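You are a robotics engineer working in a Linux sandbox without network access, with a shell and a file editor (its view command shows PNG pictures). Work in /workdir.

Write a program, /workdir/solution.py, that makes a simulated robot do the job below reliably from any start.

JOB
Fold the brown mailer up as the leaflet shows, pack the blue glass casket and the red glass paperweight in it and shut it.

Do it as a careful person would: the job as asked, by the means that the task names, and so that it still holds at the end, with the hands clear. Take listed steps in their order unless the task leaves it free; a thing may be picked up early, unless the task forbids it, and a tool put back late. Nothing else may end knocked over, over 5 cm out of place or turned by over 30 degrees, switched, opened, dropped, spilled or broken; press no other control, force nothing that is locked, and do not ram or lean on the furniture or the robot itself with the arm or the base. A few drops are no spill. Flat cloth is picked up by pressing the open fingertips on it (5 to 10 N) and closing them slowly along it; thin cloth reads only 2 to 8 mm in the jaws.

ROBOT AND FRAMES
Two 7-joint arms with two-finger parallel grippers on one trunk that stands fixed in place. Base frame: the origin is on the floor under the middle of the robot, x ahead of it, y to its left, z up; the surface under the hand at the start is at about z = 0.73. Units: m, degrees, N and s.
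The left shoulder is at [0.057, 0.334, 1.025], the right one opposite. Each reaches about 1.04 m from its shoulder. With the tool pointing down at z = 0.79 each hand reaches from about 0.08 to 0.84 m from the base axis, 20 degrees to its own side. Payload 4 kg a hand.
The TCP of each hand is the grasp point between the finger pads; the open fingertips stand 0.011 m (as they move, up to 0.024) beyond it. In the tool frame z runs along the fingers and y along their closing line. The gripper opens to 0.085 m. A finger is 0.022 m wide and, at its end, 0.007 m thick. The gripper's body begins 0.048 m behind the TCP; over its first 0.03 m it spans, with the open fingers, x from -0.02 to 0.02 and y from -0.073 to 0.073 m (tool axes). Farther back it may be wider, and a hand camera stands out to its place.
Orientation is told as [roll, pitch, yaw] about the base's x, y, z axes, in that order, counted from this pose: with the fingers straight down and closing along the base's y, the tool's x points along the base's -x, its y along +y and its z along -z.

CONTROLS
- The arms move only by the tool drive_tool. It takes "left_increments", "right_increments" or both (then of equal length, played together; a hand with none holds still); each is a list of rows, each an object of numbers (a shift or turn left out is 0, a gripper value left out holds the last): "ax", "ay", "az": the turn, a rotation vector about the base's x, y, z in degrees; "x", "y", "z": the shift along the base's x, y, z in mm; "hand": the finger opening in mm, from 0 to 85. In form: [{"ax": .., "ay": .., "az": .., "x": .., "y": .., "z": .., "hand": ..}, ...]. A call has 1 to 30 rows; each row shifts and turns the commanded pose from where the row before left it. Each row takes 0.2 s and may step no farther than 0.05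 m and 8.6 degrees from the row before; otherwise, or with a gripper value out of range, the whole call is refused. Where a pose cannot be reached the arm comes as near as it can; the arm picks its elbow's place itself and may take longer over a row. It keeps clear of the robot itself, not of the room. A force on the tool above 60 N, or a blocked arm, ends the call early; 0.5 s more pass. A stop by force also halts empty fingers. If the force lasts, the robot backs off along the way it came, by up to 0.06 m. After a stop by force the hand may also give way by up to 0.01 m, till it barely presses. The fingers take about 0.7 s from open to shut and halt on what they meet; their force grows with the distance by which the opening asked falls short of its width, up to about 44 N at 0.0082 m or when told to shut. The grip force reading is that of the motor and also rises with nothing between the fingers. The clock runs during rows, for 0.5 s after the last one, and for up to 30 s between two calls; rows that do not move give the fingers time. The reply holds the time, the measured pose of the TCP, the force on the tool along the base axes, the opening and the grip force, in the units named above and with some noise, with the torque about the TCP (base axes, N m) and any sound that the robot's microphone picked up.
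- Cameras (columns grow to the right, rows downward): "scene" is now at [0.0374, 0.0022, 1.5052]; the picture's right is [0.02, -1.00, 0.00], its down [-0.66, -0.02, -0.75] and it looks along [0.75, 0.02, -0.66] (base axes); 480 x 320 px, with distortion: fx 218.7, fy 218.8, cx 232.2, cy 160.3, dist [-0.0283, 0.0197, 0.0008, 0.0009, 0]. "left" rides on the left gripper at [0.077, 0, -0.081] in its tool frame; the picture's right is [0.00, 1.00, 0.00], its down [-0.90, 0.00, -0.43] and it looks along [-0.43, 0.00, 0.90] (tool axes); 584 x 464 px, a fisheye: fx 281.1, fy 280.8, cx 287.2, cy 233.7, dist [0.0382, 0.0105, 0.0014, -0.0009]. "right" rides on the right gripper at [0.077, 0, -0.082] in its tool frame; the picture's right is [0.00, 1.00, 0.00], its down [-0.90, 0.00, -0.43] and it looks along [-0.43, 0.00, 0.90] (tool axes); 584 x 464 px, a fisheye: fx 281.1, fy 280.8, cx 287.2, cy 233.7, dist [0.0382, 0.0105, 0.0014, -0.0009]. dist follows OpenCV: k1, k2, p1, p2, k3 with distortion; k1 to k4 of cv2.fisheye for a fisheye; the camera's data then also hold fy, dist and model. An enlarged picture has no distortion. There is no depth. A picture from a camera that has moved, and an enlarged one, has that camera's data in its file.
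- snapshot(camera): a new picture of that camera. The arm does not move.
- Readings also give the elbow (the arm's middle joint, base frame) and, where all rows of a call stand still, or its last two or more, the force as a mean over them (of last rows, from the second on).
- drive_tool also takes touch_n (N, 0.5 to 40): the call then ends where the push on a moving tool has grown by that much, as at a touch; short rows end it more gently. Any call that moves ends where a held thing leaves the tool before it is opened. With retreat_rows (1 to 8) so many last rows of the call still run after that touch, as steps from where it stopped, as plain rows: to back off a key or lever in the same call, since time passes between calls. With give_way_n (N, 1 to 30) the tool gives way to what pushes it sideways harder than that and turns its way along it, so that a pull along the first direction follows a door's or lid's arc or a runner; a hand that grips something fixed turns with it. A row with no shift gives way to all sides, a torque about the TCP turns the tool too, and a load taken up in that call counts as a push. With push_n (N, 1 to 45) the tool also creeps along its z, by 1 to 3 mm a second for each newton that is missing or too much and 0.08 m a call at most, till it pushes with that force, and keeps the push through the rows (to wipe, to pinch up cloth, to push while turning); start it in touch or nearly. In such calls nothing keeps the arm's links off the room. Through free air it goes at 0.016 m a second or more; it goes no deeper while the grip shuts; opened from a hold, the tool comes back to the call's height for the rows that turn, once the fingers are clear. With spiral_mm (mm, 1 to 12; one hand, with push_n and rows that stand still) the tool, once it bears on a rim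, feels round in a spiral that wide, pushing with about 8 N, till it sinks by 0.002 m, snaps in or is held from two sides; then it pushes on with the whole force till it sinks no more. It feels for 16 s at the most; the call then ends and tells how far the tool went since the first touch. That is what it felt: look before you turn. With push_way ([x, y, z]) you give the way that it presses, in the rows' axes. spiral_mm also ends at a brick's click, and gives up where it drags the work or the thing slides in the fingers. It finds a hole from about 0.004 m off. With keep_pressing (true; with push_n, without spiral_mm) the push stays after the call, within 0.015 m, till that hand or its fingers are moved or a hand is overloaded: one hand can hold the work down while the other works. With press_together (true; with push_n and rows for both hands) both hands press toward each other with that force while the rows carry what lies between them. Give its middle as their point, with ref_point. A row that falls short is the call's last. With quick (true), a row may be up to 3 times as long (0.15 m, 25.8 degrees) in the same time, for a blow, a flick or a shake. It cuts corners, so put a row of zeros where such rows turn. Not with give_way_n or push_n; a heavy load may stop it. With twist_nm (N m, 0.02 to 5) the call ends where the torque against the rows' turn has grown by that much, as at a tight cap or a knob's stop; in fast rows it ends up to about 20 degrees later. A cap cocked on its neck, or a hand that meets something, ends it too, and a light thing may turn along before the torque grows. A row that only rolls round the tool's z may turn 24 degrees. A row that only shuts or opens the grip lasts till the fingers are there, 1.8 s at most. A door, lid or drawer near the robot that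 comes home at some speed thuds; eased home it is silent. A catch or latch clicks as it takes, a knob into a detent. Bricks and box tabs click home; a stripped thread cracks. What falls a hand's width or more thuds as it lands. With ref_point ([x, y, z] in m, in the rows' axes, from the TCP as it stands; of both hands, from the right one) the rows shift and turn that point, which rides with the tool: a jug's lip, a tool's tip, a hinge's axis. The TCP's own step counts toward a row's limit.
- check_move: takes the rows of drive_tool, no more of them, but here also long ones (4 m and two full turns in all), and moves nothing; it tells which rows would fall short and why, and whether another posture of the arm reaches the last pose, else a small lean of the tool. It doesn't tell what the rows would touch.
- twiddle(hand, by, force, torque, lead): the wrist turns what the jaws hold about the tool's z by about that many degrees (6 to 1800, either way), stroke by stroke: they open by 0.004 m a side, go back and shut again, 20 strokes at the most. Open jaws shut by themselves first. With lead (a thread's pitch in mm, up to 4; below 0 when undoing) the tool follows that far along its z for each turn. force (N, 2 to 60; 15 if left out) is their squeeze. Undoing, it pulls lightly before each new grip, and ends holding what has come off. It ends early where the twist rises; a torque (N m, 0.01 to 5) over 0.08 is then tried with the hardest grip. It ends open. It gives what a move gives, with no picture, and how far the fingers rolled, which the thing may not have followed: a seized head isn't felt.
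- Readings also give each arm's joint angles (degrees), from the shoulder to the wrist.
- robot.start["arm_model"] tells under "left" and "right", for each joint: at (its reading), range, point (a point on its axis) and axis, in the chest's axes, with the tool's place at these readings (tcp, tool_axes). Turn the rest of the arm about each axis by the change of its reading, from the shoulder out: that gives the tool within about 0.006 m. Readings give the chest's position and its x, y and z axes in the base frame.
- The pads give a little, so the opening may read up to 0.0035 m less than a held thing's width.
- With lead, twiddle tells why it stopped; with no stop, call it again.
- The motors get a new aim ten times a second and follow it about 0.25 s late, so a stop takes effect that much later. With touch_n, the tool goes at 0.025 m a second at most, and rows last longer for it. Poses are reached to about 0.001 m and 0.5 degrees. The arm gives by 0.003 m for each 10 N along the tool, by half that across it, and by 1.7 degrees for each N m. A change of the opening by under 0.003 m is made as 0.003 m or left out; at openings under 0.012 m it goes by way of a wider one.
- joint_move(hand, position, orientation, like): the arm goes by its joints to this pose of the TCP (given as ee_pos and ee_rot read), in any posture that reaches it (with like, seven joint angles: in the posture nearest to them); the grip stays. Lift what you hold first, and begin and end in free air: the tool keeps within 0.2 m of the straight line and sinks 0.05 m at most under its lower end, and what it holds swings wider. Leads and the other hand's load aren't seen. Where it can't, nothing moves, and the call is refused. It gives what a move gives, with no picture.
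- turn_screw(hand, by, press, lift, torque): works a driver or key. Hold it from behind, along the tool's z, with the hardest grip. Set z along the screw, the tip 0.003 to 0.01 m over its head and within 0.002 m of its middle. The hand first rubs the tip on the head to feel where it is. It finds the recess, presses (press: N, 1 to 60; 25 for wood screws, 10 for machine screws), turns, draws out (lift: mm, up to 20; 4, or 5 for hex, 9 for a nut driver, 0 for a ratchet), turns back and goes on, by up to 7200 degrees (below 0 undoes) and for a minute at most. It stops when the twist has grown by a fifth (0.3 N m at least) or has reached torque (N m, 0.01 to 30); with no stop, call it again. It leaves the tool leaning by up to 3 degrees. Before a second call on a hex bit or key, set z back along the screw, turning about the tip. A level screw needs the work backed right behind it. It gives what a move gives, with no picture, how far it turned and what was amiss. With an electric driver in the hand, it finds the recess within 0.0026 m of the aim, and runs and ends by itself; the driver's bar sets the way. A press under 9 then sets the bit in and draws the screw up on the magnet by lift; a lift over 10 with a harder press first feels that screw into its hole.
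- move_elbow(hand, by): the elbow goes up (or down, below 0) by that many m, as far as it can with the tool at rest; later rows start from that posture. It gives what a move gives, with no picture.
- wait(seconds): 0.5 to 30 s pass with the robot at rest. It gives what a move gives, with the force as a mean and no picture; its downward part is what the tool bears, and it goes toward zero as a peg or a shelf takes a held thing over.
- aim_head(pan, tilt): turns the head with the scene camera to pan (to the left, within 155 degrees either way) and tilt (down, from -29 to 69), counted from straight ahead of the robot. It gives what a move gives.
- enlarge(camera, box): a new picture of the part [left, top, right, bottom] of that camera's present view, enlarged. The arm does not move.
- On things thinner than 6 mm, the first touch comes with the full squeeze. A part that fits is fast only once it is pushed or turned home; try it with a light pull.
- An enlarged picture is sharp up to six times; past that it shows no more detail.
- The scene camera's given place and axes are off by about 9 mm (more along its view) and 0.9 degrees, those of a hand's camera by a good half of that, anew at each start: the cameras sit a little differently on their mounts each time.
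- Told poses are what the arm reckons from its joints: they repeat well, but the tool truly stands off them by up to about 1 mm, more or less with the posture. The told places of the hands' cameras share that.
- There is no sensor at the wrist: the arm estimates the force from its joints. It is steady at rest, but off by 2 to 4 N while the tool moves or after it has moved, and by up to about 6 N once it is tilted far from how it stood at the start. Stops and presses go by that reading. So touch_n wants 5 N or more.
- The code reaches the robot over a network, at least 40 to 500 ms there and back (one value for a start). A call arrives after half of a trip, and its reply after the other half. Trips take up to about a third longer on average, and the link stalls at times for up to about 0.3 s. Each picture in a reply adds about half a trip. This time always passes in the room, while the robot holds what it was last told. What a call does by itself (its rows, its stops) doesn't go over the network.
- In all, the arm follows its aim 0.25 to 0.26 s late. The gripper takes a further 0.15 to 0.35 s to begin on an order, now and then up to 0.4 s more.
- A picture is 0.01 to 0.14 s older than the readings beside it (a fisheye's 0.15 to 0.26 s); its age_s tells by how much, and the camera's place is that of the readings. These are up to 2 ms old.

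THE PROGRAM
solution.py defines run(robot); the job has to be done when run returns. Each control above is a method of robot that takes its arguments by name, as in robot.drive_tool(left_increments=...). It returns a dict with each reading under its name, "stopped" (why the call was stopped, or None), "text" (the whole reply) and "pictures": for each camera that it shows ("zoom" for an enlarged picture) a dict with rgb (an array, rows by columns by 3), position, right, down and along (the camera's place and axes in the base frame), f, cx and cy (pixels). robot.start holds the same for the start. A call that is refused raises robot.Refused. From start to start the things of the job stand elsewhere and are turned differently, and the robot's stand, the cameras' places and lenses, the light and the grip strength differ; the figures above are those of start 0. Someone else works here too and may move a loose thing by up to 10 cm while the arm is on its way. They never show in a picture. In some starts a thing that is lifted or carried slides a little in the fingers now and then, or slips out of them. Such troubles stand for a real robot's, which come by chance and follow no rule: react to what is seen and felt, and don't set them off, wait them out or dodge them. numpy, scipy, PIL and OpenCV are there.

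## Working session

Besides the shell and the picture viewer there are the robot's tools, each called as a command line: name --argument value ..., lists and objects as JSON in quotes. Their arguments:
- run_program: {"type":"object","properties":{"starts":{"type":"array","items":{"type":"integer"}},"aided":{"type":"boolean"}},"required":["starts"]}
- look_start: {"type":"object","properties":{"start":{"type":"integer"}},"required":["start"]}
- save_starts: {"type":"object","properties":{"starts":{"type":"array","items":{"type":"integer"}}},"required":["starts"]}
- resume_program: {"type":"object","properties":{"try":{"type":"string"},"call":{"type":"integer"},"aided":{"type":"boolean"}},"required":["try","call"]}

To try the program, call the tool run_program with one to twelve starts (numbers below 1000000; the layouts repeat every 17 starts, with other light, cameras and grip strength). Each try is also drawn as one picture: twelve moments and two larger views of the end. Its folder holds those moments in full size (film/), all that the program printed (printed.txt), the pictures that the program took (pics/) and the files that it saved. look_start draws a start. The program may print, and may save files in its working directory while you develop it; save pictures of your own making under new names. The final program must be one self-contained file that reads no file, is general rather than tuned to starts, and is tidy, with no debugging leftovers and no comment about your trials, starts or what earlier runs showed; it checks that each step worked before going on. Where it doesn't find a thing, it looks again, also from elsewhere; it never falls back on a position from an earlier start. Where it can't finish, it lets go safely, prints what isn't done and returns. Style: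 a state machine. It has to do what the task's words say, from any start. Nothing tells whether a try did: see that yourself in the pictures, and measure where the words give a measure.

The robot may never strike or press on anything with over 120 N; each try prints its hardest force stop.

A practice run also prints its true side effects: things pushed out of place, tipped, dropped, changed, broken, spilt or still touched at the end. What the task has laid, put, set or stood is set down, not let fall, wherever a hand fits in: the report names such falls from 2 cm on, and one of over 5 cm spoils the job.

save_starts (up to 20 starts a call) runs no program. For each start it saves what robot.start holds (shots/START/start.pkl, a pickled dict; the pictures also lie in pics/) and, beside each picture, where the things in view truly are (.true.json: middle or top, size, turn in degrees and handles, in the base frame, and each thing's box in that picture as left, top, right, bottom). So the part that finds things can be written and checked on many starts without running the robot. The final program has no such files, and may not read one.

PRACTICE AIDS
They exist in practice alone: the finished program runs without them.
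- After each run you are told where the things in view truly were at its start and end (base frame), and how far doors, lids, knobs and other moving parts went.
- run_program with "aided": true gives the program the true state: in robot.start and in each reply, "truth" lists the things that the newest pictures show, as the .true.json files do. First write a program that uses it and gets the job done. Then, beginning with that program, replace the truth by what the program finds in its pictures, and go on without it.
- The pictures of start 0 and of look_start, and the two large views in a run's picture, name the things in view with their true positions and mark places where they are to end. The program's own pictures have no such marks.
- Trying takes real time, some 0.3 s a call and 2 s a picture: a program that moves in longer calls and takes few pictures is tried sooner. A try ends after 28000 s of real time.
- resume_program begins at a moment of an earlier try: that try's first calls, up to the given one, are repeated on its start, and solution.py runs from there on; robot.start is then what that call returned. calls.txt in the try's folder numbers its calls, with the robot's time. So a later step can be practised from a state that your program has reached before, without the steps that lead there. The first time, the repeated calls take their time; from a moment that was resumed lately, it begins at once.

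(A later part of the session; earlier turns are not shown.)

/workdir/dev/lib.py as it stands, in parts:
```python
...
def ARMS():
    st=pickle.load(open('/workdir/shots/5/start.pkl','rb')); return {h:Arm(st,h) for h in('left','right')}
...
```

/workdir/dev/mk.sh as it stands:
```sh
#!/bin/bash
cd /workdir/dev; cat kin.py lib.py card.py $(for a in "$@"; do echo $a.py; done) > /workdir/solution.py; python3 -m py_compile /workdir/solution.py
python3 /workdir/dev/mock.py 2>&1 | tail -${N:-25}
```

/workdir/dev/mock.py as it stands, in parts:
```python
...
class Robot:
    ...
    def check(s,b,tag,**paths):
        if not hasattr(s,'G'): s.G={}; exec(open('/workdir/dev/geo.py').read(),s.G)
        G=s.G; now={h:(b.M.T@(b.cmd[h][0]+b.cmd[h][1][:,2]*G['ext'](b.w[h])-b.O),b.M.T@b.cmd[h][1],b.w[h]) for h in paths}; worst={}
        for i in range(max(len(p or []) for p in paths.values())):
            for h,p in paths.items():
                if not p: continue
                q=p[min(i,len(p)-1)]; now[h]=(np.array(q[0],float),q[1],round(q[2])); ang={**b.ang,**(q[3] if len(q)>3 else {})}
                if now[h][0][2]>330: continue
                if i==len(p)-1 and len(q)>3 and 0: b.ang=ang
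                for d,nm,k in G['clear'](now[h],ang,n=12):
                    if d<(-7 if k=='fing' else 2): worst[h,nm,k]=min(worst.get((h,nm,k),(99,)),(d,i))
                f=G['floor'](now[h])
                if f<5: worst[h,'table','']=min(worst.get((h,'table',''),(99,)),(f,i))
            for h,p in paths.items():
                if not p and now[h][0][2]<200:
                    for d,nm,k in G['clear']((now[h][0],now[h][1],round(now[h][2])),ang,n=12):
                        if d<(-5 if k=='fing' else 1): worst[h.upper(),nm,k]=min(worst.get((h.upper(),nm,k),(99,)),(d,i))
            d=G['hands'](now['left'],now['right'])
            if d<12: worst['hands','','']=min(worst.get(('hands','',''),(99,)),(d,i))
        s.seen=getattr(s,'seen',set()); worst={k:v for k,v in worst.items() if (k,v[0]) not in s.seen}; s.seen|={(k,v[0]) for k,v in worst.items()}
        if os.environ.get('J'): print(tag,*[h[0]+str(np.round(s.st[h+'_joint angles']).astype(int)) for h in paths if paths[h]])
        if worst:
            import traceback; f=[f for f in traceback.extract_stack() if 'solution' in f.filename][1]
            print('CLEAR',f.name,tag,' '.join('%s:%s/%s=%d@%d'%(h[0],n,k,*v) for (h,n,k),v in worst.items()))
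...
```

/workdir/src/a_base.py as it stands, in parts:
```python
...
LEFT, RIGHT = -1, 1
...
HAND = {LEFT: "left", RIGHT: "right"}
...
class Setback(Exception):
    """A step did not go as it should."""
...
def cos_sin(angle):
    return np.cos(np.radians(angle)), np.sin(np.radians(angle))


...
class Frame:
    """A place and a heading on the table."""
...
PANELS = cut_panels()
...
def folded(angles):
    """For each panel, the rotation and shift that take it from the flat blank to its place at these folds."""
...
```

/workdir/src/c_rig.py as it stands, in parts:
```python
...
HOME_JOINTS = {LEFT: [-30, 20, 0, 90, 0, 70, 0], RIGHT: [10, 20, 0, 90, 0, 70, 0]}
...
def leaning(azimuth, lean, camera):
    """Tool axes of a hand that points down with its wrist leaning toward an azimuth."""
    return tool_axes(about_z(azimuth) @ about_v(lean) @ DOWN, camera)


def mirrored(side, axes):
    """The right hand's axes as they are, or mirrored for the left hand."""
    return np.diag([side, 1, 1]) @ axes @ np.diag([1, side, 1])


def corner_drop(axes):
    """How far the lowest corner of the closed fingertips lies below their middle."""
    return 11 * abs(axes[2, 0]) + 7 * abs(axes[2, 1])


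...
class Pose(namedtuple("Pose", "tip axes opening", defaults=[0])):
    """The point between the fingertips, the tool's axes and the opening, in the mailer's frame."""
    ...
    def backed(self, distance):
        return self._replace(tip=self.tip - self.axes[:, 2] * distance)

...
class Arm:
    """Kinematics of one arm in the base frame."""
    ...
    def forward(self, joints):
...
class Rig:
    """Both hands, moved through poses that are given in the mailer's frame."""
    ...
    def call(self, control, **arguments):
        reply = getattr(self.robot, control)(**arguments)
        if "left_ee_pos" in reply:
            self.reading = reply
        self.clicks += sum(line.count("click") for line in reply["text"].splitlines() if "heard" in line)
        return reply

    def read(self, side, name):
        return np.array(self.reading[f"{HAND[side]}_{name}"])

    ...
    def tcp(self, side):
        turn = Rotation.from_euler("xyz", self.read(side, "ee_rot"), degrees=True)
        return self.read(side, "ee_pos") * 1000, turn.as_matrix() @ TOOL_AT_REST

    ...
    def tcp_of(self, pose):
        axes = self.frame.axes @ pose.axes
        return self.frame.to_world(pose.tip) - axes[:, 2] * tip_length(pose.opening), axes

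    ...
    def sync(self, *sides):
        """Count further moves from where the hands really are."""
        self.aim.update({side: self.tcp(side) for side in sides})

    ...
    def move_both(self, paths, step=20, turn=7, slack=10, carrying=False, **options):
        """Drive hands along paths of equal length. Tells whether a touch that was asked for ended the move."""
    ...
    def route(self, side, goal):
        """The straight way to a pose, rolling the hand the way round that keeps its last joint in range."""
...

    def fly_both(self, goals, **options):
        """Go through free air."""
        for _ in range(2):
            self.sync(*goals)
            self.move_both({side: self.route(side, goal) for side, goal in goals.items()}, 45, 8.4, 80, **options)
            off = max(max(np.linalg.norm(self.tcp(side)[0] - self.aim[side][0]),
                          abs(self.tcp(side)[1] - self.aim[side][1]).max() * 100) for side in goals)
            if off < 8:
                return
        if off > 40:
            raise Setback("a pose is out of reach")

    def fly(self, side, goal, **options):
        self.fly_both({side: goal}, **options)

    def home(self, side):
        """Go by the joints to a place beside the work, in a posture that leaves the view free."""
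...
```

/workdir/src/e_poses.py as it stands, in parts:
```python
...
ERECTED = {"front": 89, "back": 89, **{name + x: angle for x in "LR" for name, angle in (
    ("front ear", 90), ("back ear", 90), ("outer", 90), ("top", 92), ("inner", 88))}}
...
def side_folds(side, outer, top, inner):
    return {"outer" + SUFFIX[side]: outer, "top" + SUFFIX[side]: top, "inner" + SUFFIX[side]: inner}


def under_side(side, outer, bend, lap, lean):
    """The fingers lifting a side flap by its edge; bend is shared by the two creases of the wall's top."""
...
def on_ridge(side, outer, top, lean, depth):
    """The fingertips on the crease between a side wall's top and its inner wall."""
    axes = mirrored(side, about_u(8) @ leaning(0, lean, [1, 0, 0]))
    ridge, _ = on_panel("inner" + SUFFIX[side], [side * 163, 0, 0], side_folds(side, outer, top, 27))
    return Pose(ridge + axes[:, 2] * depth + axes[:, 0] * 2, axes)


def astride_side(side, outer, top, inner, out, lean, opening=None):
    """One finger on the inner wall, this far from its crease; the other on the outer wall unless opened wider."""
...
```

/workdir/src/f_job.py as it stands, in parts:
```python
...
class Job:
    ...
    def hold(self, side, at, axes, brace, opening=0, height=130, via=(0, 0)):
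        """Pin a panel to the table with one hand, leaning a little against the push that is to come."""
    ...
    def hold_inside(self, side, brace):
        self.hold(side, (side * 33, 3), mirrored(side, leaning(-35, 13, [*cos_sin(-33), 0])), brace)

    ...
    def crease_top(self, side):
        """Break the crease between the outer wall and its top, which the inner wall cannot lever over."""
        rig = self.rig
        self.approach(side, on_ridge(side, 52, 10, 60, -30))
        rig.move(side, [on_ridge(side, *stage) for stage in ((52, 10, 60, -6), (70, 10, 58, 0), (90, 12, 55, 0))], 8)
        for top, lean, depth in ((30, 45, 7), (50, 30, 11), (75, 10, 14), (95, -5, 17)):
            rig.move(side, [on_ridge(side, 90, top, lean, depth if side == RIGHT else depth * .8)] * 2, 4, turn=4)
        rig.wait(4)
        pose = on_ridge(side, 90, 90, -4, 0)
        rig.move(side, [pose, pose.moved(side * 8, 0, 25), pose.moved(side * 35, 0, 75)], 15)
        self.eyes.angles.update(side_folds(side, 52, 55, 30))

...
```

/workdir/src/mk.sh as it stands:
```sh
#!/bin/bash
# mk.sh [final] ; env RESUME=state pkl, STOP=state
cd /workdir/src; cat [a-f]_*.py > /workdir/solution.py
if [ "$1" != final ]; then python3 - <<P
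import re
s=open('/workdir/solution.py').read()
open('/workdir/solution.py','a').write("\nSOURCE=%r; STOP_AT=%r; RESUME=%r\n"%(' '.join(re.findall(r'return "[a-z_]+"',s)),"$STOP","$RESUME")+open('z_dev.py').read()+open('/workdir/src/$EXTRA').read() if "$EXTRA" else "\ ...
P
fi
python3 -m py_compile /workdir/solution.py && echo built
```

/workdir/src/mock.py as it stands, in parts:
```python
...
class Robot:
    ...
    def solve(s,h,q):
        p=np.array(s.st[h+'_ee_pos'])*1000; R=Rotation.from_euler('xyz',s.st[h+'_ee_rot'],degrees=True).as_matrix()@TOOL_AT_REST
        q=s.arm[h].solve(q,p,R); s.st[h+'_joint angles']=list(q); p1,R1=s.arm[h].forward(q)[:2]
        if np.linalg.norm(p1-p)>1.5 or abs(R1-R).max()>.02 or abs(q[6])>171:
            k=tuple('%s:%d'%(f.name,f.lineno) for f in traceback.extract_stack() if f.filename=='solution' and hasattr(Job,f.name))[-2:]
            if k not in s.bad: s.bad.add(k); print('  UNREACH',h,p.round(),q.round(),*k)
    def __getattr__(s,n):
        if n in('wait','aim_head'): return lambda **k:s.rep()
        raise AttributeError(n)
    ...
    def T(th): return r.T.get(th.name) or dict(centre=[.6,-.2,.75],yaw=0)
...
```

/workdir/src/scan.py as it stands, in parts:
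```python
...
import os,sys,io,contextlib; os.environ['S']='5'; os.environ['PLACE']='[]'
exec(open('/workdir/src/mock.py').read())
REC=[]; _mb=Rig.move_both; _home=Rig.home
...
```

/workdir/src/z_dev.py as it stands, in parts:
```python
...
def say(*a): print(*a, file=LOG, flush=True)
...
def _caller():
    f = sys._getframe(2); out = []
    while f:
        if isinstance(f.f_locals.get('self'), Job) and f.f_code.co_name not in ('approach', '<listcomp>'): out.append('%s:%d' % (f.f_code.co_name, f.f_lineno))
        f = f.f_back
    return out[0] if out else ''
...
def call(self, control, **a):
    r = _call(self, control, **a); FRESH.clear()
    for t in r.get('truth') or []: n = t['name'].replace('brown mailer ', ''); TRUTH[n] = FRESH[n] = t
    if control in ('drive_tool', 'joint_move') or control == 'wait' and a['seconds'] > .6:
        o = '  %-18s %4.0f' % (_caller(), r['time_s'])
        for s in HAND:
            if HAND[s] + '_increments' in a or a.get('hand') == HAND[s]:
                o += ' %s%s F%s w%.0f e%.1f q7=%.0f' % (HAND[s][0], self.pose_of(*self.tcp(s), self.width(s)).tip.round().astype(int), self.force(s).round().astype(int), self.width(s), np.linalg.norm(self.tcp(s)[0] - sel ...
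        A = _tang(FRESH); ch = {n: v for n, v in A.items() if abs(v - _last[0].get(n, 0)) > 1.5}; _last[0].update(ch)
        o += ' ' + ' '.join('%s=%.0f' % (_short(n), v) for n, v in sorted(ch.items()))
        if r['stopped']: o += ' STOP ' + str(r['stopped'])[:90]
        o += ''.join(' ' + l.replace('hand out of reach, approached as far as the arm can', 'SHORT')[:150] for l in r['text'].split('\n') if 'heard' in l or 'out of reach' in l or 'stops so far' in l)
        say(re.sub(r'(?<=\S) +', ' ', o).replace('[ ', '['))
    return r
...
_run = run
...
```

View /workdir/tmp/m.png

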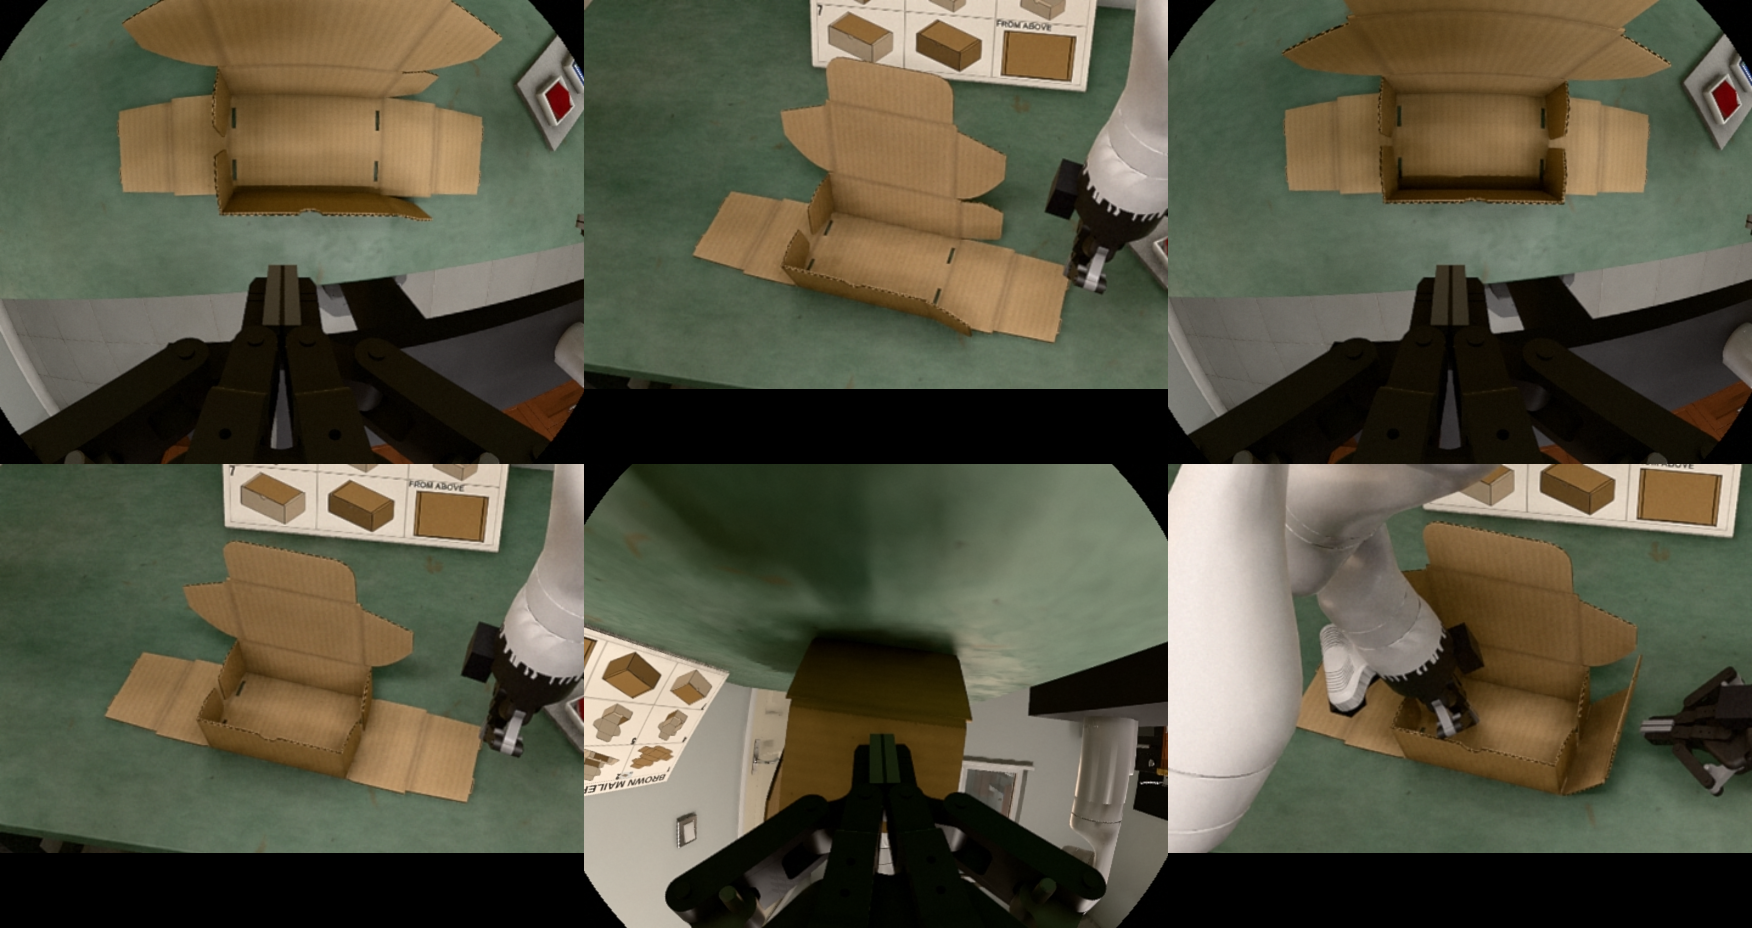

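resume_program --try "045_start5" --call 239 --aided true

```text
start 5: the program crashed; ended at 587 s after 30 calls; force stops 0; side effects: post box is still touched; post box right roll is still touched; post box right inner is still touched; picture: runs/046_start5/film.png
truly, at the start (base frame, m): brown mailer middle [0.465, 0.213, 0.731], turned -93.0 degrees; blue glass casket middle [0.581, -0.246, 0.752], turned -134.0 degrees; brown mailer inside top [0.469, 0.213, 0.733], turned -93.0 degrees; red glass paperweight middle [0.513, -0.166, 0.75], turned 124.0 degrees; brown mailer left back ear middle [0.561, 0.318, 0.731], turned to 0.0 degrees (shut 90.0, open 0.0); brown mailer left wall top middle [0.475, 0.373, 0.731], turned to 0.0 degrees (shut 90.0, open 0.0); brown mailer left lid wing middle [0.65, 0.304, 0.731], turned to 0.0 degrees (shut 90.0, open 0.0); brown mailer left inner wall middle [0.477, 0.409, 0.731], turned to 0.0 degrees (shut 90.0, open 0.0); brown mailer left outer wall middle [0.473, 0.335, 0.731], turned to -0.0 degrees (shut 90.0, open 0.0); brown mailer back wall middle [0.556, 0.208, 0.731], turned to -0.0 degrees (shut 90.0, open 0.0); brown mailer lid middle [0.645, 0.202, 0.731], turned to -0.0 degrees (shut 90.0, open 0.0); brown mailer left front ear middle [0.383, 0.328, 0.731], turned to -0.0 degrees (shut 90.0, open 0.0); brown mailer tuck flap middle [0.729, 0.197, 0.731], turned to -0.0 degrees (shut 90.0, open 0.0); brown mailer right inner wall middle [0.454, 0.017, 0.731], turned to 0.0 degrees (shut 90.0, open 0.0); order board middle [0.552, -0.212, 0.735], turned -140.0 degrees; brown mailer front wall middle [0.375, 0.218, 0.731], turned to 0.0 degrees (shut 90.0, open 0.0)
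truly, at the end (base frame, m): brown mailer middle [0.455, 0.204, 0.731], turned -96.0 degrees; blue glass casket middle [0.581, -0.246, 0.752], turned -134.0 degrees; brown mailer inside top [0.459, 0.204, 0.733], turned -96.0 degrees; red glass paperweight middle [0.513, -0.166, 0.75], turned 124.0 degrees; brown mailer right wall top middle [0.446, 0.119, 0.801], turned to 68.3 degrees (shut 90.0, open 0.0); brown mailer right inner wall middle [0.45, 0.155, 0.803], turned to 20.0 degrees (shut 90.0, open 0.0); brown mailer left front ear middle [0.43, 0.294, 0.765], turned to 84.5 degrees (shut 90.0, open 0.0); brown mailer left back ear middle [0.498, 0.288, 0.766], turned to 83.5 degrees (shut 90.0, open 0.0); brown mailer right outer wall middle [0.446, 0.116, 0.766], turned to 89.3 degrees (shut 90.0, open 0.0); brown mailer front wall middle [0.397, 0.21, 0.765], turned to 86.8 degrees (shut 90.0, open 0.0); brown mailer right front ear middle [0.413, 0.123, 0.765], turned to 89.4 degrees (shut 90.0, open 0.0); brown mailer right back ear middle [0.481, 0.116, 0.766], turned to 89.4 degrees (shut 90.0, open 0.0); brown mailer back wall middle [0.514, 0.198, 0.766], turned to 84.8 degrees (shut 90.0, open 0.0); brown mailer right lid wing middle [0.51, 0.096, 0.854], turned to 1.1 degrees (shut 90.0, open 0.0); brown mailer left outer wall middle [0.467, 0.326, 0.732], turned to 0.0 degrees (shut 90.0, open 0.0); brown mailer lid middle [0.521, 0.197, 0.854], turned to 1.3 degrees (shut 90.0, open 0.0)
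truly, parts that move: brown mailer left back ear turns from 90 (shut) to 0 (open) degrees: 0 at the start, -33.6 to 145.5 on the way, 83.5 at the end; brown mailer left wall top turns from 90 (shut) to 0 (open) degrees: 0 at the start, -0.1 to 0.1 on the way, 0 at the end; brown mailer left lid wing turns from 90 (shut) to 0 (open) degrees: 0 at the start, -9.3 to 63 on the way, 1.8 at the end; brown mailer left inner wall turns from 90 (shut) to 0 (open) degrees: 0 at the start, -0.1 to 0 on the way, -0.1 at the end; brown mailer left outer wall turns from 90 (shut) to 0 (open) degrees: -0 at the start, -0 to 0.3 on the way, 0 at the end; brown mailer back wall turns from 90 (shut) to 0 (open) degrees: -0 at the start, -0 to 149.9 on the way, 84.8 at the end; brown mailer lid turns from 90 (shut) to 0 (open) degrees: -0 at the start, -1.4 to 4.2 on the way, 1.3 at the end; brown mailer left front ear turns from 90 (shut) to 0 (open) degrees: -0 at the start, -29.9 to 147.4 on the way, 84.5 at the end
Traceback (most recent call last):
  File "solution.py", line 1538, in run
    _run(robot)
    ~~~~^^^^^^^
  File "solution.py", line 1444, in run
    state = getattr(job, state)()
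  File "solution.py", line 1516, in g
    try: return f(self)
                ~^^^^^^
  File "solution.py", line 1280, in build_right_side
    self.build_side(RIGHT)
    ~~~~~~~~~~~~~~~^^^^^^^
  File "solution.py", line 1269, in build_side
    self.crease_top(side)
    ~~~~~~~~~~~~~~~^^^^^^
  File "solution.py", line 1231, in crease_top
    rig.move(side, [pose, pose.moved(side * 8, 0, 25), pose.moved(side * 35, 0, 75)], 15)
    ~~~~~~~~^^^^^^^^^^^^^^^^^^^^^^^^^^^^^^^^^^^^^^^^^^^^^^^^^^^^^^^^^^^^^^^^^^^^^^^^^^^^^
  File "solution.py", line 511, in move
    return self.move_both({side: list(path)}, step, **options)
           ~~~~~~~~~~~~~~^^^^^^^^^^^^^^^^^^^^^^^^^^^^^^^^^^^^^
  File "solution.py", line 508, in move_both
    raise Setback(reason)
<run_path>.Setback: a pose is out of reach
```

```bash
cd /workdir; tail -12 runs/046_start5/log.txt | cut -c1-260; grep -n "def holder_in\|def hold_in\|33" dev/ops.py | cut -c1-260 | head; cat dev/geo.py | cut -c1-200 | head -50
```

```text
  lift_side:1219 563 r[197 2 131] F[1 -2 1] w0 e0.6 q7=-115 beR=85 feR=86 iR=20 tR=14
  crease_top:1225 565 r[161 -2 73] F[-1 -2 0] w0 e1.1 q7=-60 oR=49
SEE 3 crease_top:1225 at [453.3 204.3 -95.9] moved [-0.1  0.2 -0. ] err [-1.7  0.3  0.1] n=203 q=0.99 beR=89/85 feL=89/84 feR=92/86 wL=5/2
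  crease_top:1226 570 r[90 0 77] F[-1 -2 0] w0 e1.3 q7=-64 ba=86 beR=89 feR=89 oR=89
  crease_top:1228 572 r[86 0 74] F[11 -3 5] w0 e5.3 q7=-65 beR=98 feR=101 oR=91 tR=32
  crease_top:1228 574 r[83 1 73] F[9 -6 15] w0 e8.6 q7=-73 beR=106 feR=112 tR=58
  crease_top:1228 576 r[82 2 71] F[9 -7 21] w0 e12.3 q7=-116 tR=81
  crease_top:1228 577 r[82 2 70] F[7 -7 22] w0 e16.8 q7=-126 feR=114 iR=13 tR=86 right SHORT: row 4 (row 4: the arm would meet the other arm; short by 0.001 m and 4.0 degrees)
  crease_top:1228 578 r[82 2 70] F[7 -7 22] w0 e16.8 q7=-126 
  crease_top:1229 583 beR=103
  crease_top:1231 587 r[82 1 74] F[0 -1 3] w0 e79.9 q7=-172 beR=89 feR=90 iR=20 tR=68 right SHORT: row 3 (row 3: the arm would meet the other arm; short by 0.013 m and 0.0 degrees)
FAIL build_right_side Setback('a pose is out of reach')
68:    b.go(left=[wing(0,35,33,0)]*5,tag='pinch')
71:    b.go(left=[swing(a) for a in (85,75,65,54)]+[wing(54,31,33,34)]*4+[wing(52,31,90,34)],step=20,tag='back'); b.ang.update(back=48,wingL=33)
80:def swing(a): return wing(a,np.interp(a,[25,95],[35,25]),33,0)
83:    return on('back',(-62,f([122,118,114,112,110])),{'back':a,'wingL':33},tilted(f([168,162,160,163,170]),f([64,61,58,52,48]),UP))
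106:    return on(name,(s*(85+f([36,36,36,38] if k>0 else [38,36,33,36])),k*83),{'back':walls,'front':walls,name:e},R)
113:def hold_in(b,s,brace=(0,0)):
114:    hold(b,HAND[s],(s*33,3),mirror(s,tilted(-35,13,[*cs(-33),0])),z=130,brace=brace)
145:    for q in(((70,35),43,25),((78,42),42,20),((85,50),42,15)),(((90,58),42,10),((90,68),42,6)),(((85,80),38,3),((80,92),33,1),((80,99),30,0)):
import os; os.makedirs('/tmp/mock',exist_ok=True); os.chdir('/tmp/mock')
for f in('kin','lib','card','ops'): exec(open('/workdir/dev/%s.py'%f).read())
def _fill(poly,h=4):
    p=np.array(poly,np.float32); g=np.mgrid[p[:,0].min():p[:,0].max():h,p[:,1].min():p[:,1].max():h].reshape(2,-1).T
    g=[q for q in g if cv2.pointPolygonTest(p,tuple(map(float,q)),False)>0]
    e=[a+(b-a)*t for a,b in zip(p,np.roll(p,-1,0)) for t in np.arange(0,1,2/np.linalg.norm(b-a))]
    q=np.array(g+e); return np.c_[q,np.full(len(q),1.5)]
PTS={n:_fill(c[3]) for n,c in CARD.items()}
def _box(q,lo,hi):
    d=np.maximum(np.array(lo)-q,q-np.array(hi)); return np.linalg.norm(np.maximum(d,0),axis=1)+np.minimum(d.max(1),0)
def _prism(q,poly,hx):
    p=np.array(poly,float); P=np.c_[abs(q[:,1]),q[:,2]]; e=np.roll(p,-1,0)-p; d=P[:,None]-p
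    t=np.clip((d*e).sum(2)/(e*e).sum(1),0,1); dist=np.linalg.norm(d-t[...,None]*e,axis=2).min(1)
    cr=e[:,0]*d[...,1]-e[:,1]*d[...,0]; ins=(cr>=0).all(1)|(cr<=0).all(1); s=np.where(ins,-dist,dist)
    D=np.c_[s,abs(q[:,0])-hx]; return np.linalg.norm(np.maximum(D,0),axis=1)+np.minimum(D.max(1),0)
def parts(q,w):
    """q: x,y and distance behind the tip"""
    e=ext(w); h=w/2; k=61+12*w/85
    cyl=lambda r,a,b:(lambda D:np.linalg.norm(np.maximum(D,0),axis=1)+np.minimum(D.max(1),0))(np.c_[np.hypot(q[:,0],q[:,1])-r,np.maximum(a-q[:,2],q[:,2]-b)])
    return {'fing':_prism(q,[(h,0),(h+7,0),(h+20,38),(h,38)],11),
     'link':_prism(q,[(h,38),(h+20,38),(h+31,51),(k,e+64),(k,e+85),(10,e+85),(10,e+50)],19),
     'body':cyl(40,e+48,340),'cam':_box(q,(30,-18,e+80),(95,18,e+115)),'vis':_box(q,(30,-45,e+140),(85,45,e+170)),'con':_box(q,(-55,-12,e+85),(0,12,e+125))}
def clear(pose,ang,skip=(),n=3):
    tip,R,w=pose; T=placed(ang); out=[]
    for nm,P in PTS.items():
        if nm in skip: continue
        q=(P@T[nm][0].T+T[nm][1]-tip)@R*[1,1,-1]
        for k,d in parts(q,w).items(): out.append((round(float(d.min())-1.5),nm,k))
    return sorted(out)[:n]
_G=np.mgrid[-60:100:6,-80:81:6,0:340:6].reshape(3,-1).T.astype(float); _C={}
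def cloud(pose):
    tip,R,w=pose
    if w not in _C: d=np.min(list(parts(_G,w).values()),0); _C[w]=_G[(d<=0.5)&(d>-6)]
    return (_C[w]*[1,1,-1])@R.T+tip
def hands(p1,p2):
    q=(cloud(p1)-p2[0])@p2[1]*[1,1,-1]; return round(float(np.min(list(parts(q,p2[2]).values()))))
def floor(p):
    c=cloud(p); far=np.linalg.norm(c-p[0],axis=1)>25; return round(c[far,2].min())
A=ARMS()
def reach(h,pose,O=(480,200),yaw=-90):
    M=rot([0,0,1],yaw); R=M@pose[1]; p=np.r_[O,730]+M@pose[0]-R[:,2]*ext(pose[2])
    q,ok=A[h].ik(HOME[h][1],p,R,spin=True); q[6]=(q[6]+180)%360-180
    return ok and abs(q[6])<170,q.round()
def search(h,cands,angs,others,skip=('base',),top=12,cut=-2,Os=((450,200),(550,200))):
    res=[]; OC=[cloud(o[:3]) for o in others]
    for key,p in cands:
        c=min(clear(p,a,skip=skip,n=1)[0] for a in angs)
        if c[0]<cut: continue
        d=min([round(float(np.min(list(parts((q-p[0])@p[1]*[1,1,-1],p[2]).values())))) for q in OC]+[99])
        res.append((min(c[0],d*.6),key,c,d,p))
```

View /workdir/runs/046_start5/film.png

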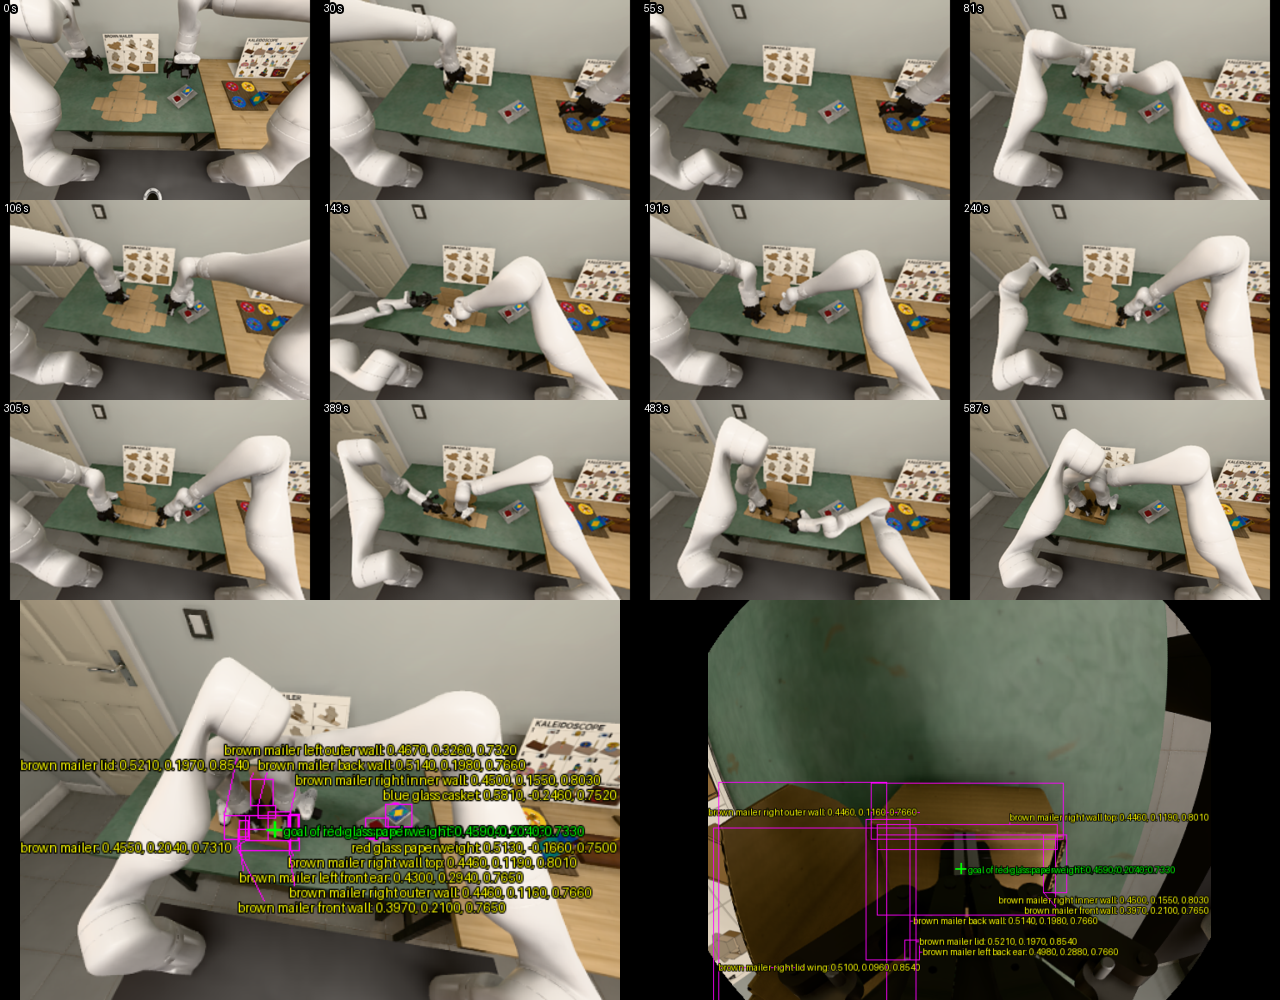

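```bash
cd /workdir; cat > src/geo.py <<'P'
# clearance tool on the final code
import os; os.environ['S']='5'; os.environ['PLACE']='[]'
exec(open('/workdir/src/mock.py').read())
np.set_printoptions(precision=1,suppress=True,linewidth=200)
src=open('/workdir/dev/geo.py').read(); ext=tip_length
exec(src[src.index('def _fill'):src.index('PTS=')]); exec(src[src.index('def _box'):src.index('def clear')]); exec(src[src.index('_G='):src.index('A=ARMS')])
PTS={n:_fill(p.corners[:,:2]) for n,p in PANELS.items()}
def clear(pose,ang,skip=(),n=3):
    tip,R,w=pose; T=folded(ang); out=[]
    for nm,P in PTS.items():
        if nm in skip: continue
        q=(P@T[nm][0].T+T[nm][1]-tip)@R*[1,1,-1]
        for k,d in parts(q,w).items(): out.append((round(float(d.min())-1.5),nm,k))
    return sorted(out)[:n]
ARM={h:Arm(Robot(5).start,h) for h in HAND}
def ik(h,p,place=(470,200,-90),q=None):
    rig=Rig.__new__(Rig); rig.frame=Frame(*place); t,R=rig.tcp_of(p); q=ARM[h].solve(HOME_JOINTS[h] if q is None else q,t,R); return q,np.linalg.norm(ARM[h].forward(q)[0]-t)
P
cat > tmp/h1.py <<'P'
exec(open('/workdir/src/geo.py').read())
print(ARM[LEFT].limits)
s=RIGHT
work=[on_ridge(s,90,95,-5,3),under_side(s,91,68,18,20),astride_side(s,90,60,30,45,30,64)]+[astride_side(s,90,*st) for st in((78,42,42,20),(90,58,42,10),(85,80,38,3))]
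OC=[cloud(p) for p in work]; W=work[0].backed(333).tip
angs=[{**ERECTED,'front':85,'back':85,**side_folds(s,90,a,b)} for a,b in((30,40),(60,30),(90,45))]
def ev(p):
    c=min(clear(p,a,skip=('base',),n=1)[0] for a in angs)
    if c[0]<-1: return None
    d=min(round(float(np.min(list(parts((q-p[0])@p[1]*[1,1,-1],0).values())))) for q in OC)
    return round(np.linalg.norm(p.backed(333).tip-W)),c,d
def mk(u,v,az,lean,cam):
    R=mirrored(LEFT,leaning(az,lean,[*cos_sin(cam),0])); return Pose(np.array([-u,v,3+corner_drop(R)]),R)
print('now',ev(mk(33,3,-35,13,-33)))
res=[]
for u in(0,10,20,30):
  for v in(-6,3):
    for az in(-25,-12,0):
      for lean in(16,20,24,28):
        for cam in(-25,-12,0):
            r=ev(mk(u,v,az,lean,cam))
            if r and r[2]>4: res.append((r,u,v,az,lean,cam))
for r in sorted(res,key=lambda r:-r[0][0])[:14]: print(r)
P
time python3 tmp/h1.py
```

```text
[[-173. -124. -173.    4. -173. -115. -173.]
 [ 173.  124.  173.  143.  173.  115.  173.]]
now None
((234, (1, 'front', 'link'), 26), 0, -6, 0, 28, 0)
((233, (2, 'innerL', 'body'), 27), 0, -6, 0, 28, -12)
((228, (0, 'innerL', 'link'), 27), 0, 3, -12, 28, -25)
((228, (0, 'front', 'link'), 24), 0, 3, -12, 28, -12)
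((228, (-1, 'front', 'link'), 24), 0, 3, -12, 28, 0)
((220, (-1, 'innerL', 'body'), 28), 10, -6, 0, 24, -12)
((220, (-1, 'innerL', 'body'), 27), 10, -6, 0, 24, 0)
((215, (-1, 'innerL', 'link'), 30), 10, 3, -12, 24, -25)
((215, (-1, 'innerL', 'body'), 26), 10, 3, -12, 24, -12)
((215, (0, 'innerL', 'body'), 26), 10, 3, -12, 24, 0)
((214, (-1, 'front', 'link'), 29), 10, -6, -12, 24, -25)
((211, (4, 'innerL', 'link'), 20), 0, -6, 0, 24, -25)
((211, (4, 'front', 'link'), 19), 0, -6, 0, 24, -12)
((211, (2, 'front', 'link'), 17), 0, -6, 0, 24, 0)
real	0m11.300s
user	0m11.289s
sys	0m0.116s
```

```bash
cd /workdir; python3 - <<'P'
s=open('src/f_job.py').read()
s=s.replace("self.hold(side, (side * 33, 3), mirrored(side, leaning(-35, 13, [*cos_sin(-33), 0])), brace)","self.hold(side, (0, -4), mirrored(side, leaning(-2, 25, [*cos_sin(-15), 0])), brace, via=(side * 10, -8))")
s=s.replace("(95, -5, 17)","(95, -7, 17)")
open('src/f_job.py','w').write(s)
s=open('src/z_dev.py').read()
s=s.replace("e%.1f q7=%.0f'","e%.0f q%d/%d/%d/%d'").replace("self.read(s, 'joint angles')[6])","*self.read(s, 'joint angles')[[2, 4, 5, 6]])")
s=s.replace("    _run(robot)\n","    try: _run(robot)\n    except Exception:\n        import traceback; say(traceback.format_exc()); print('crash')\n")
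open('src/z_dev.py','w').write(s)
P
RESUME=/workdir/runs/045_start5/state_239_build_right_side.pkl src/mk.sh
```

```text
built
```

resume_program --try "045_start5" --call 239 --aided true

```text
start 5: the program ran to its end; ended at 587 s after 29 calls; force stops 0; side effects: post box is still touched; post box right inner is still touched; picture: runs/047_start5/film.png
truly, at the start (base frame, m): brown mailer middle [0.465, 0.213, 0.731], turned -93.0 degrees; blue glass casket middle [0.581, -0.246, 0.752], turned -134.0 degrees; brown mailer inside top [0.469, 0.213, 0.733], turned -93.0 degrees; red glass paperweight middle [0.513, -0.166, 0.75], turned 124.0 degrees; brown mailer left back ear middle [0.561, 0.318, 0.731], turned to 0.0 degrees (shut 90.0, open 0.0); brown mailer left wall top middle [0.475, 0.373, 0.731], turned to 0.0 degrees (shut 90.0, open 0.0); brown mailer left lid wing middle [0.65, 0.304, 0.731], turned to 0.0 degrees (shut 90.0, open 0.0); brown mailer left inner wall middle [0.477, 0.409, 0.731], turned to 0.0 degrees (shut 90.0, open 0.0); brown mailer left outer wall middle [0.473, 0.335, 0.731], turned to -0.0 degrees (shut 90.0, open 0.0); brown mailer back wall middle [0.556, 0.208, 0.731], turned to -0.0 degrees (shut 90.0, open 0.0); brown mailer lid middle [0.645, 0.202, 0.731], turned to -0.0 degrees (shut 90.0, open 0.0); brown mailer left front ear middle [0.383, 0.328, 0.731], turned to -0.0 degrees (shut 90.0, open 0.0); brown mailer tuck flap middle [0.729, 0.197, 0.731], turned to -0.0 degrees (shut 90.0, open 0.0); brown mailer right inner wall middle [0.454, 0.017, 0.731], turned to 0.0 degrees (shut 90.0, open 0.0); order board middle [0.552, -0.212, 0.735], turned -140.0 degrees; brown mailer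 front wall middle [0.375, 0.218, 0.731], turned to 0.0 degrees (shut 90.0, open 0.0)
truly, at the end (base frame, m): brown mailer middle [0.455, 0.205, 0.731], turned -96.0 degrees; blue glass casket middle [0.581, -0.246, 0.752], turned -134.0 degrees; brown mailer inside top [0.459, 0.204, 0.733], turned -96.0 degrees; red glass paperweight middle [0.513, -0.166, 0.75], turned 124.0 degrees; brown mailer right inner wall middle [0.448, 0.14, 0.812], turned to 22.1 degrees (shut 90.0, open 0.0); brown mailer right wall top middle [0.445, 0.106, 0.8], turned to 62.9 degrees (shut 90.0, open 0.0); brown mailer front wall middle [0.397, 0.21, 0.765], turned to 87.1 degrees (shut 90.0, open 0.0); brown mailer back wall middle [0.514, 0.199, 0.766], turned to 85.0 degrees (shut 90.0, open 0.0); brown mailer right outer wall middle [0.445, 0.11, 0.765], turned to 78.3 degrees (shut 90.0, open 0.0); brown mailer right lid wing middle [0.51, 0.096, 0.854], turned to 1.1 degrees (shut 90.0, open 0.0); brown mailer right front ear middle [0.413, 0.123, 0.765], turned to 88.1 degrees (shut 90.0, open 0.0); brown mailer right back ear middle [0.48, 0.116, 0.766], turned to 87.7 degrees (shut 90.0, open 0.0); brown mailer left front ear middle [0.431, 0.295, 0.765], turned to 84.5 degrees (shut 90.0, open 0.0); brown mailer left back ear middle [0.498, 0.288, 0.766], turned to 83.5 degrees (shut 90.0, open 0.0); brown mailer lid middle [0.52, 0.198, 0.854], turned to 1.3 degrees (shut 90.0, open 0.0); brown mailer left outer wall middle [0.467, 0.326, 0.732], turned to 0.0 degrees (shut 90.0, open 0.0)
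truly, parts that move: brown mailer left back ear turns from 90 (shut) to 0 (open) degrees: 0 at the start, 0 to 83.5 on the way, 83.5 at the end; brown mailer left wall top turns from 90 (shut) to 0 (open) degrees: 0 at the start, 0 to 0 on the way, 0 at the end; brown mailer left lid wing turns from 90 (shut) to 0 (open) degrees: 0 at the start, 0 to 1.8 on the way, 1.8 at the end; brown mailer left inner wall turns from 90 (shut) to 0 (open) degrees: 0 at the start, -0.1 to 0 on the way, -0.1 at the end; brown mailer left outer wall turns from 90 (shut) to 0 (open) degrees: -0 at the start, -0 to -0 on the way, 0 at the end; brown mailer back wall turns from 90 (shut) to 0 (open) degrees: -0 at the start, -0 to 87.6 on the way, 85 at the end; brown mailer lid turns from 90 (shut) to 0 (open) degrees: -0 at the start, -0 to 1.4 on the way, 1.3 at the end; brown mailer left front ear turns from 90 (shut) to 0 (open) degrees: -0 at the start, -0 to 84.6 on the way, 84.5 at the end
crash
```

```bash
cd /workdir; grep -v "^SEE" runs/047_start5/log.txt | cut -c1-230 | head -26
```

```text
STATE build_right_side call 239
  hold:948 528 l[-10 -12 135] F[-2 0 2] w0 e1 q57/-56/71/-49 ba=88 beL=84 beR=85 fr=88 feL=85 feR=86 wL=2
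  hold:951 532 l[-1 -5 10] F[0 -1 1] w0 e1 q46/-73/63/-33 
  hold:954 534 l[0 -4 6] F[-3 -6 26] w0 e5 q46/-73/63/-33 
  brace:960 536 l[0 -4 7] F[-3 1 26] w0 e0 q45/-74/62/-32 
  pry:991 538 r[250 0 132] F[0 -1 0] w0 e0 q26/-9/64/-127 
  pry:992 542 r[250 0 1] F[0 -2 4] w0 e1 q22/-14/46/-125 
  pry:993 545 r[228 0 41] F[12 -2 4] w0 e7 q24/-12/55/-128 iR=22 tR=14
  pry:994 547 r[248 0 0] F[1 -2 1] w0 e1 q16/-20/35/-115 iR=6 tR=-0
  pry:995 550 r[218 1 38] F[4 -2 2] w0 e2 q19/-18/43/-120 iR=34 tR=14
  lift_side:1216 556 r[40 4 94] F[1 -2 0] w0 e1 q13/-27/30/-121 beR=90 feR=90 iR=45 oR=90 tR=24
  lift_side:1217 560 
  lift_side:1219 563 r[198 2 130] F[0 -1 0] w0 e1 q15/-22/39/-115 beR=85 feR=86 iR=23 oR=49 tR=11
  crease_top:1225 565 r[161 -2 75] F[-1 -3 1] w0 e1 q-69/-26/-20/-54 
  crease_top:1226 571 r[89 0 76] F[0 -3 0] w0 e0 q-69/-33/-24/-58 ba=86 beR=90 feR=90 oR=90
  crease_top:1228 572 r[86 0 74] F[10 -4 9] w0 e5 q-62/-48/-20/-59 beR=103 feR=110 tR=29
  crease_top:1228 574 r[83 1 73] F[10 -5 15] w0 e8 q-1/-70/14/-68 beR=106 feR=115 oR=91 tR=58
  crease_top:1228 576 r[82 2 71] F[10 -8 22] w0 e12 q35/-38/42/-114 tR=80
  crease_top:1228 581 r[81 2 70] F[1 -7 26] w0 e17 q-10/20/63/-162 beR=99 iR=10 tR=88
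  crease_top:1229 585 
  crease_top:1231 587 r[86 0 81] F[-1 -1 1] w0 e72 q-14/22/61/-164 beR=88 feR=88 iR=22 oR=78 tR=63 right SHORT: row 4 (row 4: the arm would meet the other arm; short by 0.013 m and 0.0 degrees)
FAIL build_right_side Setback('a pose is out of reach')
Traceback (most recent call last):
  File "solution.py", line 1538, in run
    try: _run(robot)
         ~~~~^^^^^^^
```

```bash
cd /workdir; python3 - <<'P'
s=open('src/c_rig.py').read()
a=s.index("    def fly_both(");b=s.index("    def fly(self")
s=s[:a]+'''    def fly_both(self, goals, **options):
        """Go through free air, and end with the elbows up, where they are clear of each other and the room."""
        for _ in range(2):
            self.sync(*goals)
            self.move_both({side: self.route(side, goal) for side, goal in goals.items()}, 45, 8.4, 80, **options)
            for side in goals:
                if abs(self.read(side, "joint angles")[2]) > 15:
                    self.call("move_elbow", hand=HAND[side], by=.4)
            off = max(max(np.linalg.norm(self.tcp(side)[0] - self.aim[side][0]),
                          abs(self.tcp(side)[1] - self.aim[side][1]).max() * 100) for side in goals)
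            if off < 8:
                return
        if off > 40:
            raise Setback("a pose is out of reach")

'''+s[b:]
open('src/c_rig.py','w').write(s)
s=open('src/z_dev.py').read()
s=s.replace("('drive_tool', 'joint_move')","('drive_tool', 'joint_move', 'move_elbow')").replace("o = '  %-18s %4.0f' % (_caller(), r['time_s'])","o = '  %-18s %4.0f' % (_caller(), r['time_s']) + {'move_elbow': ' ELBOW', 'joint_move': ' JM'}.get(control, '')\n        if control == 'move_elbow' and not _q[1:]: _q.append(1); say(r['text'][:400])")
open('src/z_dev.py','w').write(s)
s=open('src/mock.py').read()
s=s.replace("('wait','aim_head')","('wait','aim_head','move_elbow')")
open('src/mock.py','w').write(s)
P
RESUME=/workdir/runs/045_start5/state_239_build_right_side.pkl src/mk.sh
```

```text
built
```

resume_program --try "045_start5" --call 239 --aided true

```text
start 5: the program ran to its end; ended at 828 s after 143 calls; force stops 0; side effects: none; picture: runs/048_start5/film.png
truly, at the start (base frame, m): brown mailer middle [0.465, 0.213, 0.731], turned -93.0 degrees; blue glass casket middle [0.581, -0.246, 0.752], turned -134.0 degrees; brown mailer inside top [0.469, 0.213, 0.733], turned -93.0 degrees; red glass paperweight middle [0.513, -0.166, 0.75], turned 124.0 degrees; brown mailer left back ear middle [0.561, 0.318, 0.731], turned to 0.0 degrees (shut 90.0, open 0.0); brown mailer left wall top middle [0.475, 0.373, 0.731], turned to 0.0 degrees (shut 90.0, open 0.0); brown mailer left lid wing middle [0.65, 0.304, 0.731], turned to 0.0 degrees (shut 90.0, open 0.0); brown mailer left inner wall middle [0.477, 0.409, 0.731], turned to 0.0 degrees (shut 90.0, open 0.0); brown mailer left outer wall middle [0.473, 0.335, 0.731], turned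 to -0.0 degrees (shut 90.0, open 0.0); brown mailer back wall middle [0.556, 0.208, 0.731], turned to -0.0 degrees (shut 90.0, open 0.0); brown mailer lid middle [0.645, 0.202, 0.731], turned to -0.0 degrees (shut 90.0, open 0.0); brown mailer left front ear middle [0.383, 0.328, 0.731], turned to -0.0 degrees (shut 90.0, open 0.0); brown mailer tuck flap middle [0.729, 0.197, 0.731], turned to -0.0 degrees (shut 90.0, open 0.0); brown mailer right inner wall middle [0.454, 0.017, 0.731], turned to 0.0 degrees (shut 90.0, open 0.0); order board middle [0.552, -0.212, 0.735], turned -140.0 degrees; brown mailer front wall middle [0.375, 0.218, 0.731], turned to 0.0 degrees (shut 90.0, open 0.0)
truly, at the end (base frame, m): brown mailer middle [0.475, 0.13, 0.731], turned -90.0 degrees; blue glass casket middle [0.581, -0.248, 0.752], turned -134.0 degrees; brown mailer inside top [0.479, 0.13, 0.733], turned -90.0 degrees; red glass paperweight middle [0.513, -0.166, 0.75], turned 124.0 degrees; order board middle [0.552, -0.212, 0.735], turned -140.0 degrees; brown mailer right lid wing middle [0.532, 0.028, 0.854], turned to 1.0 degrees (shut 90.0, open 0.0); brown mailer right outer wall middle [0.475, 0.042, 0.766], turned to 89.6 degrees (shut 90.0, open 0.0); brown mailer right wall top middle [0.475, 0.045, 0.799], turned to 91.8 degrees (shut 90.0, open 0.0); brown mailer right inner wall middle [0.475, 0.049, 0.766], turned to 87.6 degrees (shut 90.0, open 0.0); brown mailer right front ear middle [0.443, 0.045, 0.764], turned to 89.5 degrees (shut 90.0, open 0.0); brown mailer left lid wing middle [0.532, 0.232, 0.854], turned to 2.0 degrees (shut 90.0, open 0.0); brown mailer left wall top middle [0.475, 0.215, 0.799], turned to 93.6 degrees (shut 90.0,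 open 0.0); brown mailer back wall middle [0.532, 0.13, 0.766], turned to 89.3 degrees (shut 90.0, open 0.0); brown mailer lid middle [0.532, 0.13, 0.854], turned to 0.8 degrees (shut 90.0, open 0.0); brown mailer left outer wall middle [0.475, 0.219, 0.766], turned to 89.6 degrees (shut 90.0, open 0.0); brown mailer left inner wall middle [0.475, 0.212, 0.766], turned to 85.8 degrees (shut 90.0, open 0.0)
truly, parts that move: brown mailer left back ear turns from 90 (shut) to 0 (open) degrees: 0 at the start, 0 to 90.2 on the way, 89.5 at the end; brown mailer left wall top turns from 90 (shut) to 0 (open) degrees: 0 at the start, -0.1 to 99 on the way, 93.6 at the end; brown mailer left lid wing turns from 90 (shut) to 0 (open) degrees: 0 at the start, 0 to 2 on the way, 2 at the end; brown mailer left inner wall turns from 90 (shut) to 0 (open) degrees: 0 at the start, -0.1 to 110.5 on the way, 85.8 at the end; brown mailer left outer wall turns from 90 (shut) to 0 (open) degrees: -0 at the start, -0 to 90.4 on the way, 89.6 at the end; brown mailer back wall turns from 90 (shut) to 0 (open) degrees: -0 at the start, -0 to 89.3 on the way, 89.3 at the end; brown mailer lid turns from 90 (shut) to 0 (open) degrees: -0 at the start, -0 to 1.4 on the way, 0.8 at the end; brown mailer left front ear turns from 90 (shut) to 0 (open) degrees: -0 at the start, -0 to 90.2 on the way, 89.5 at the end
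crash
```

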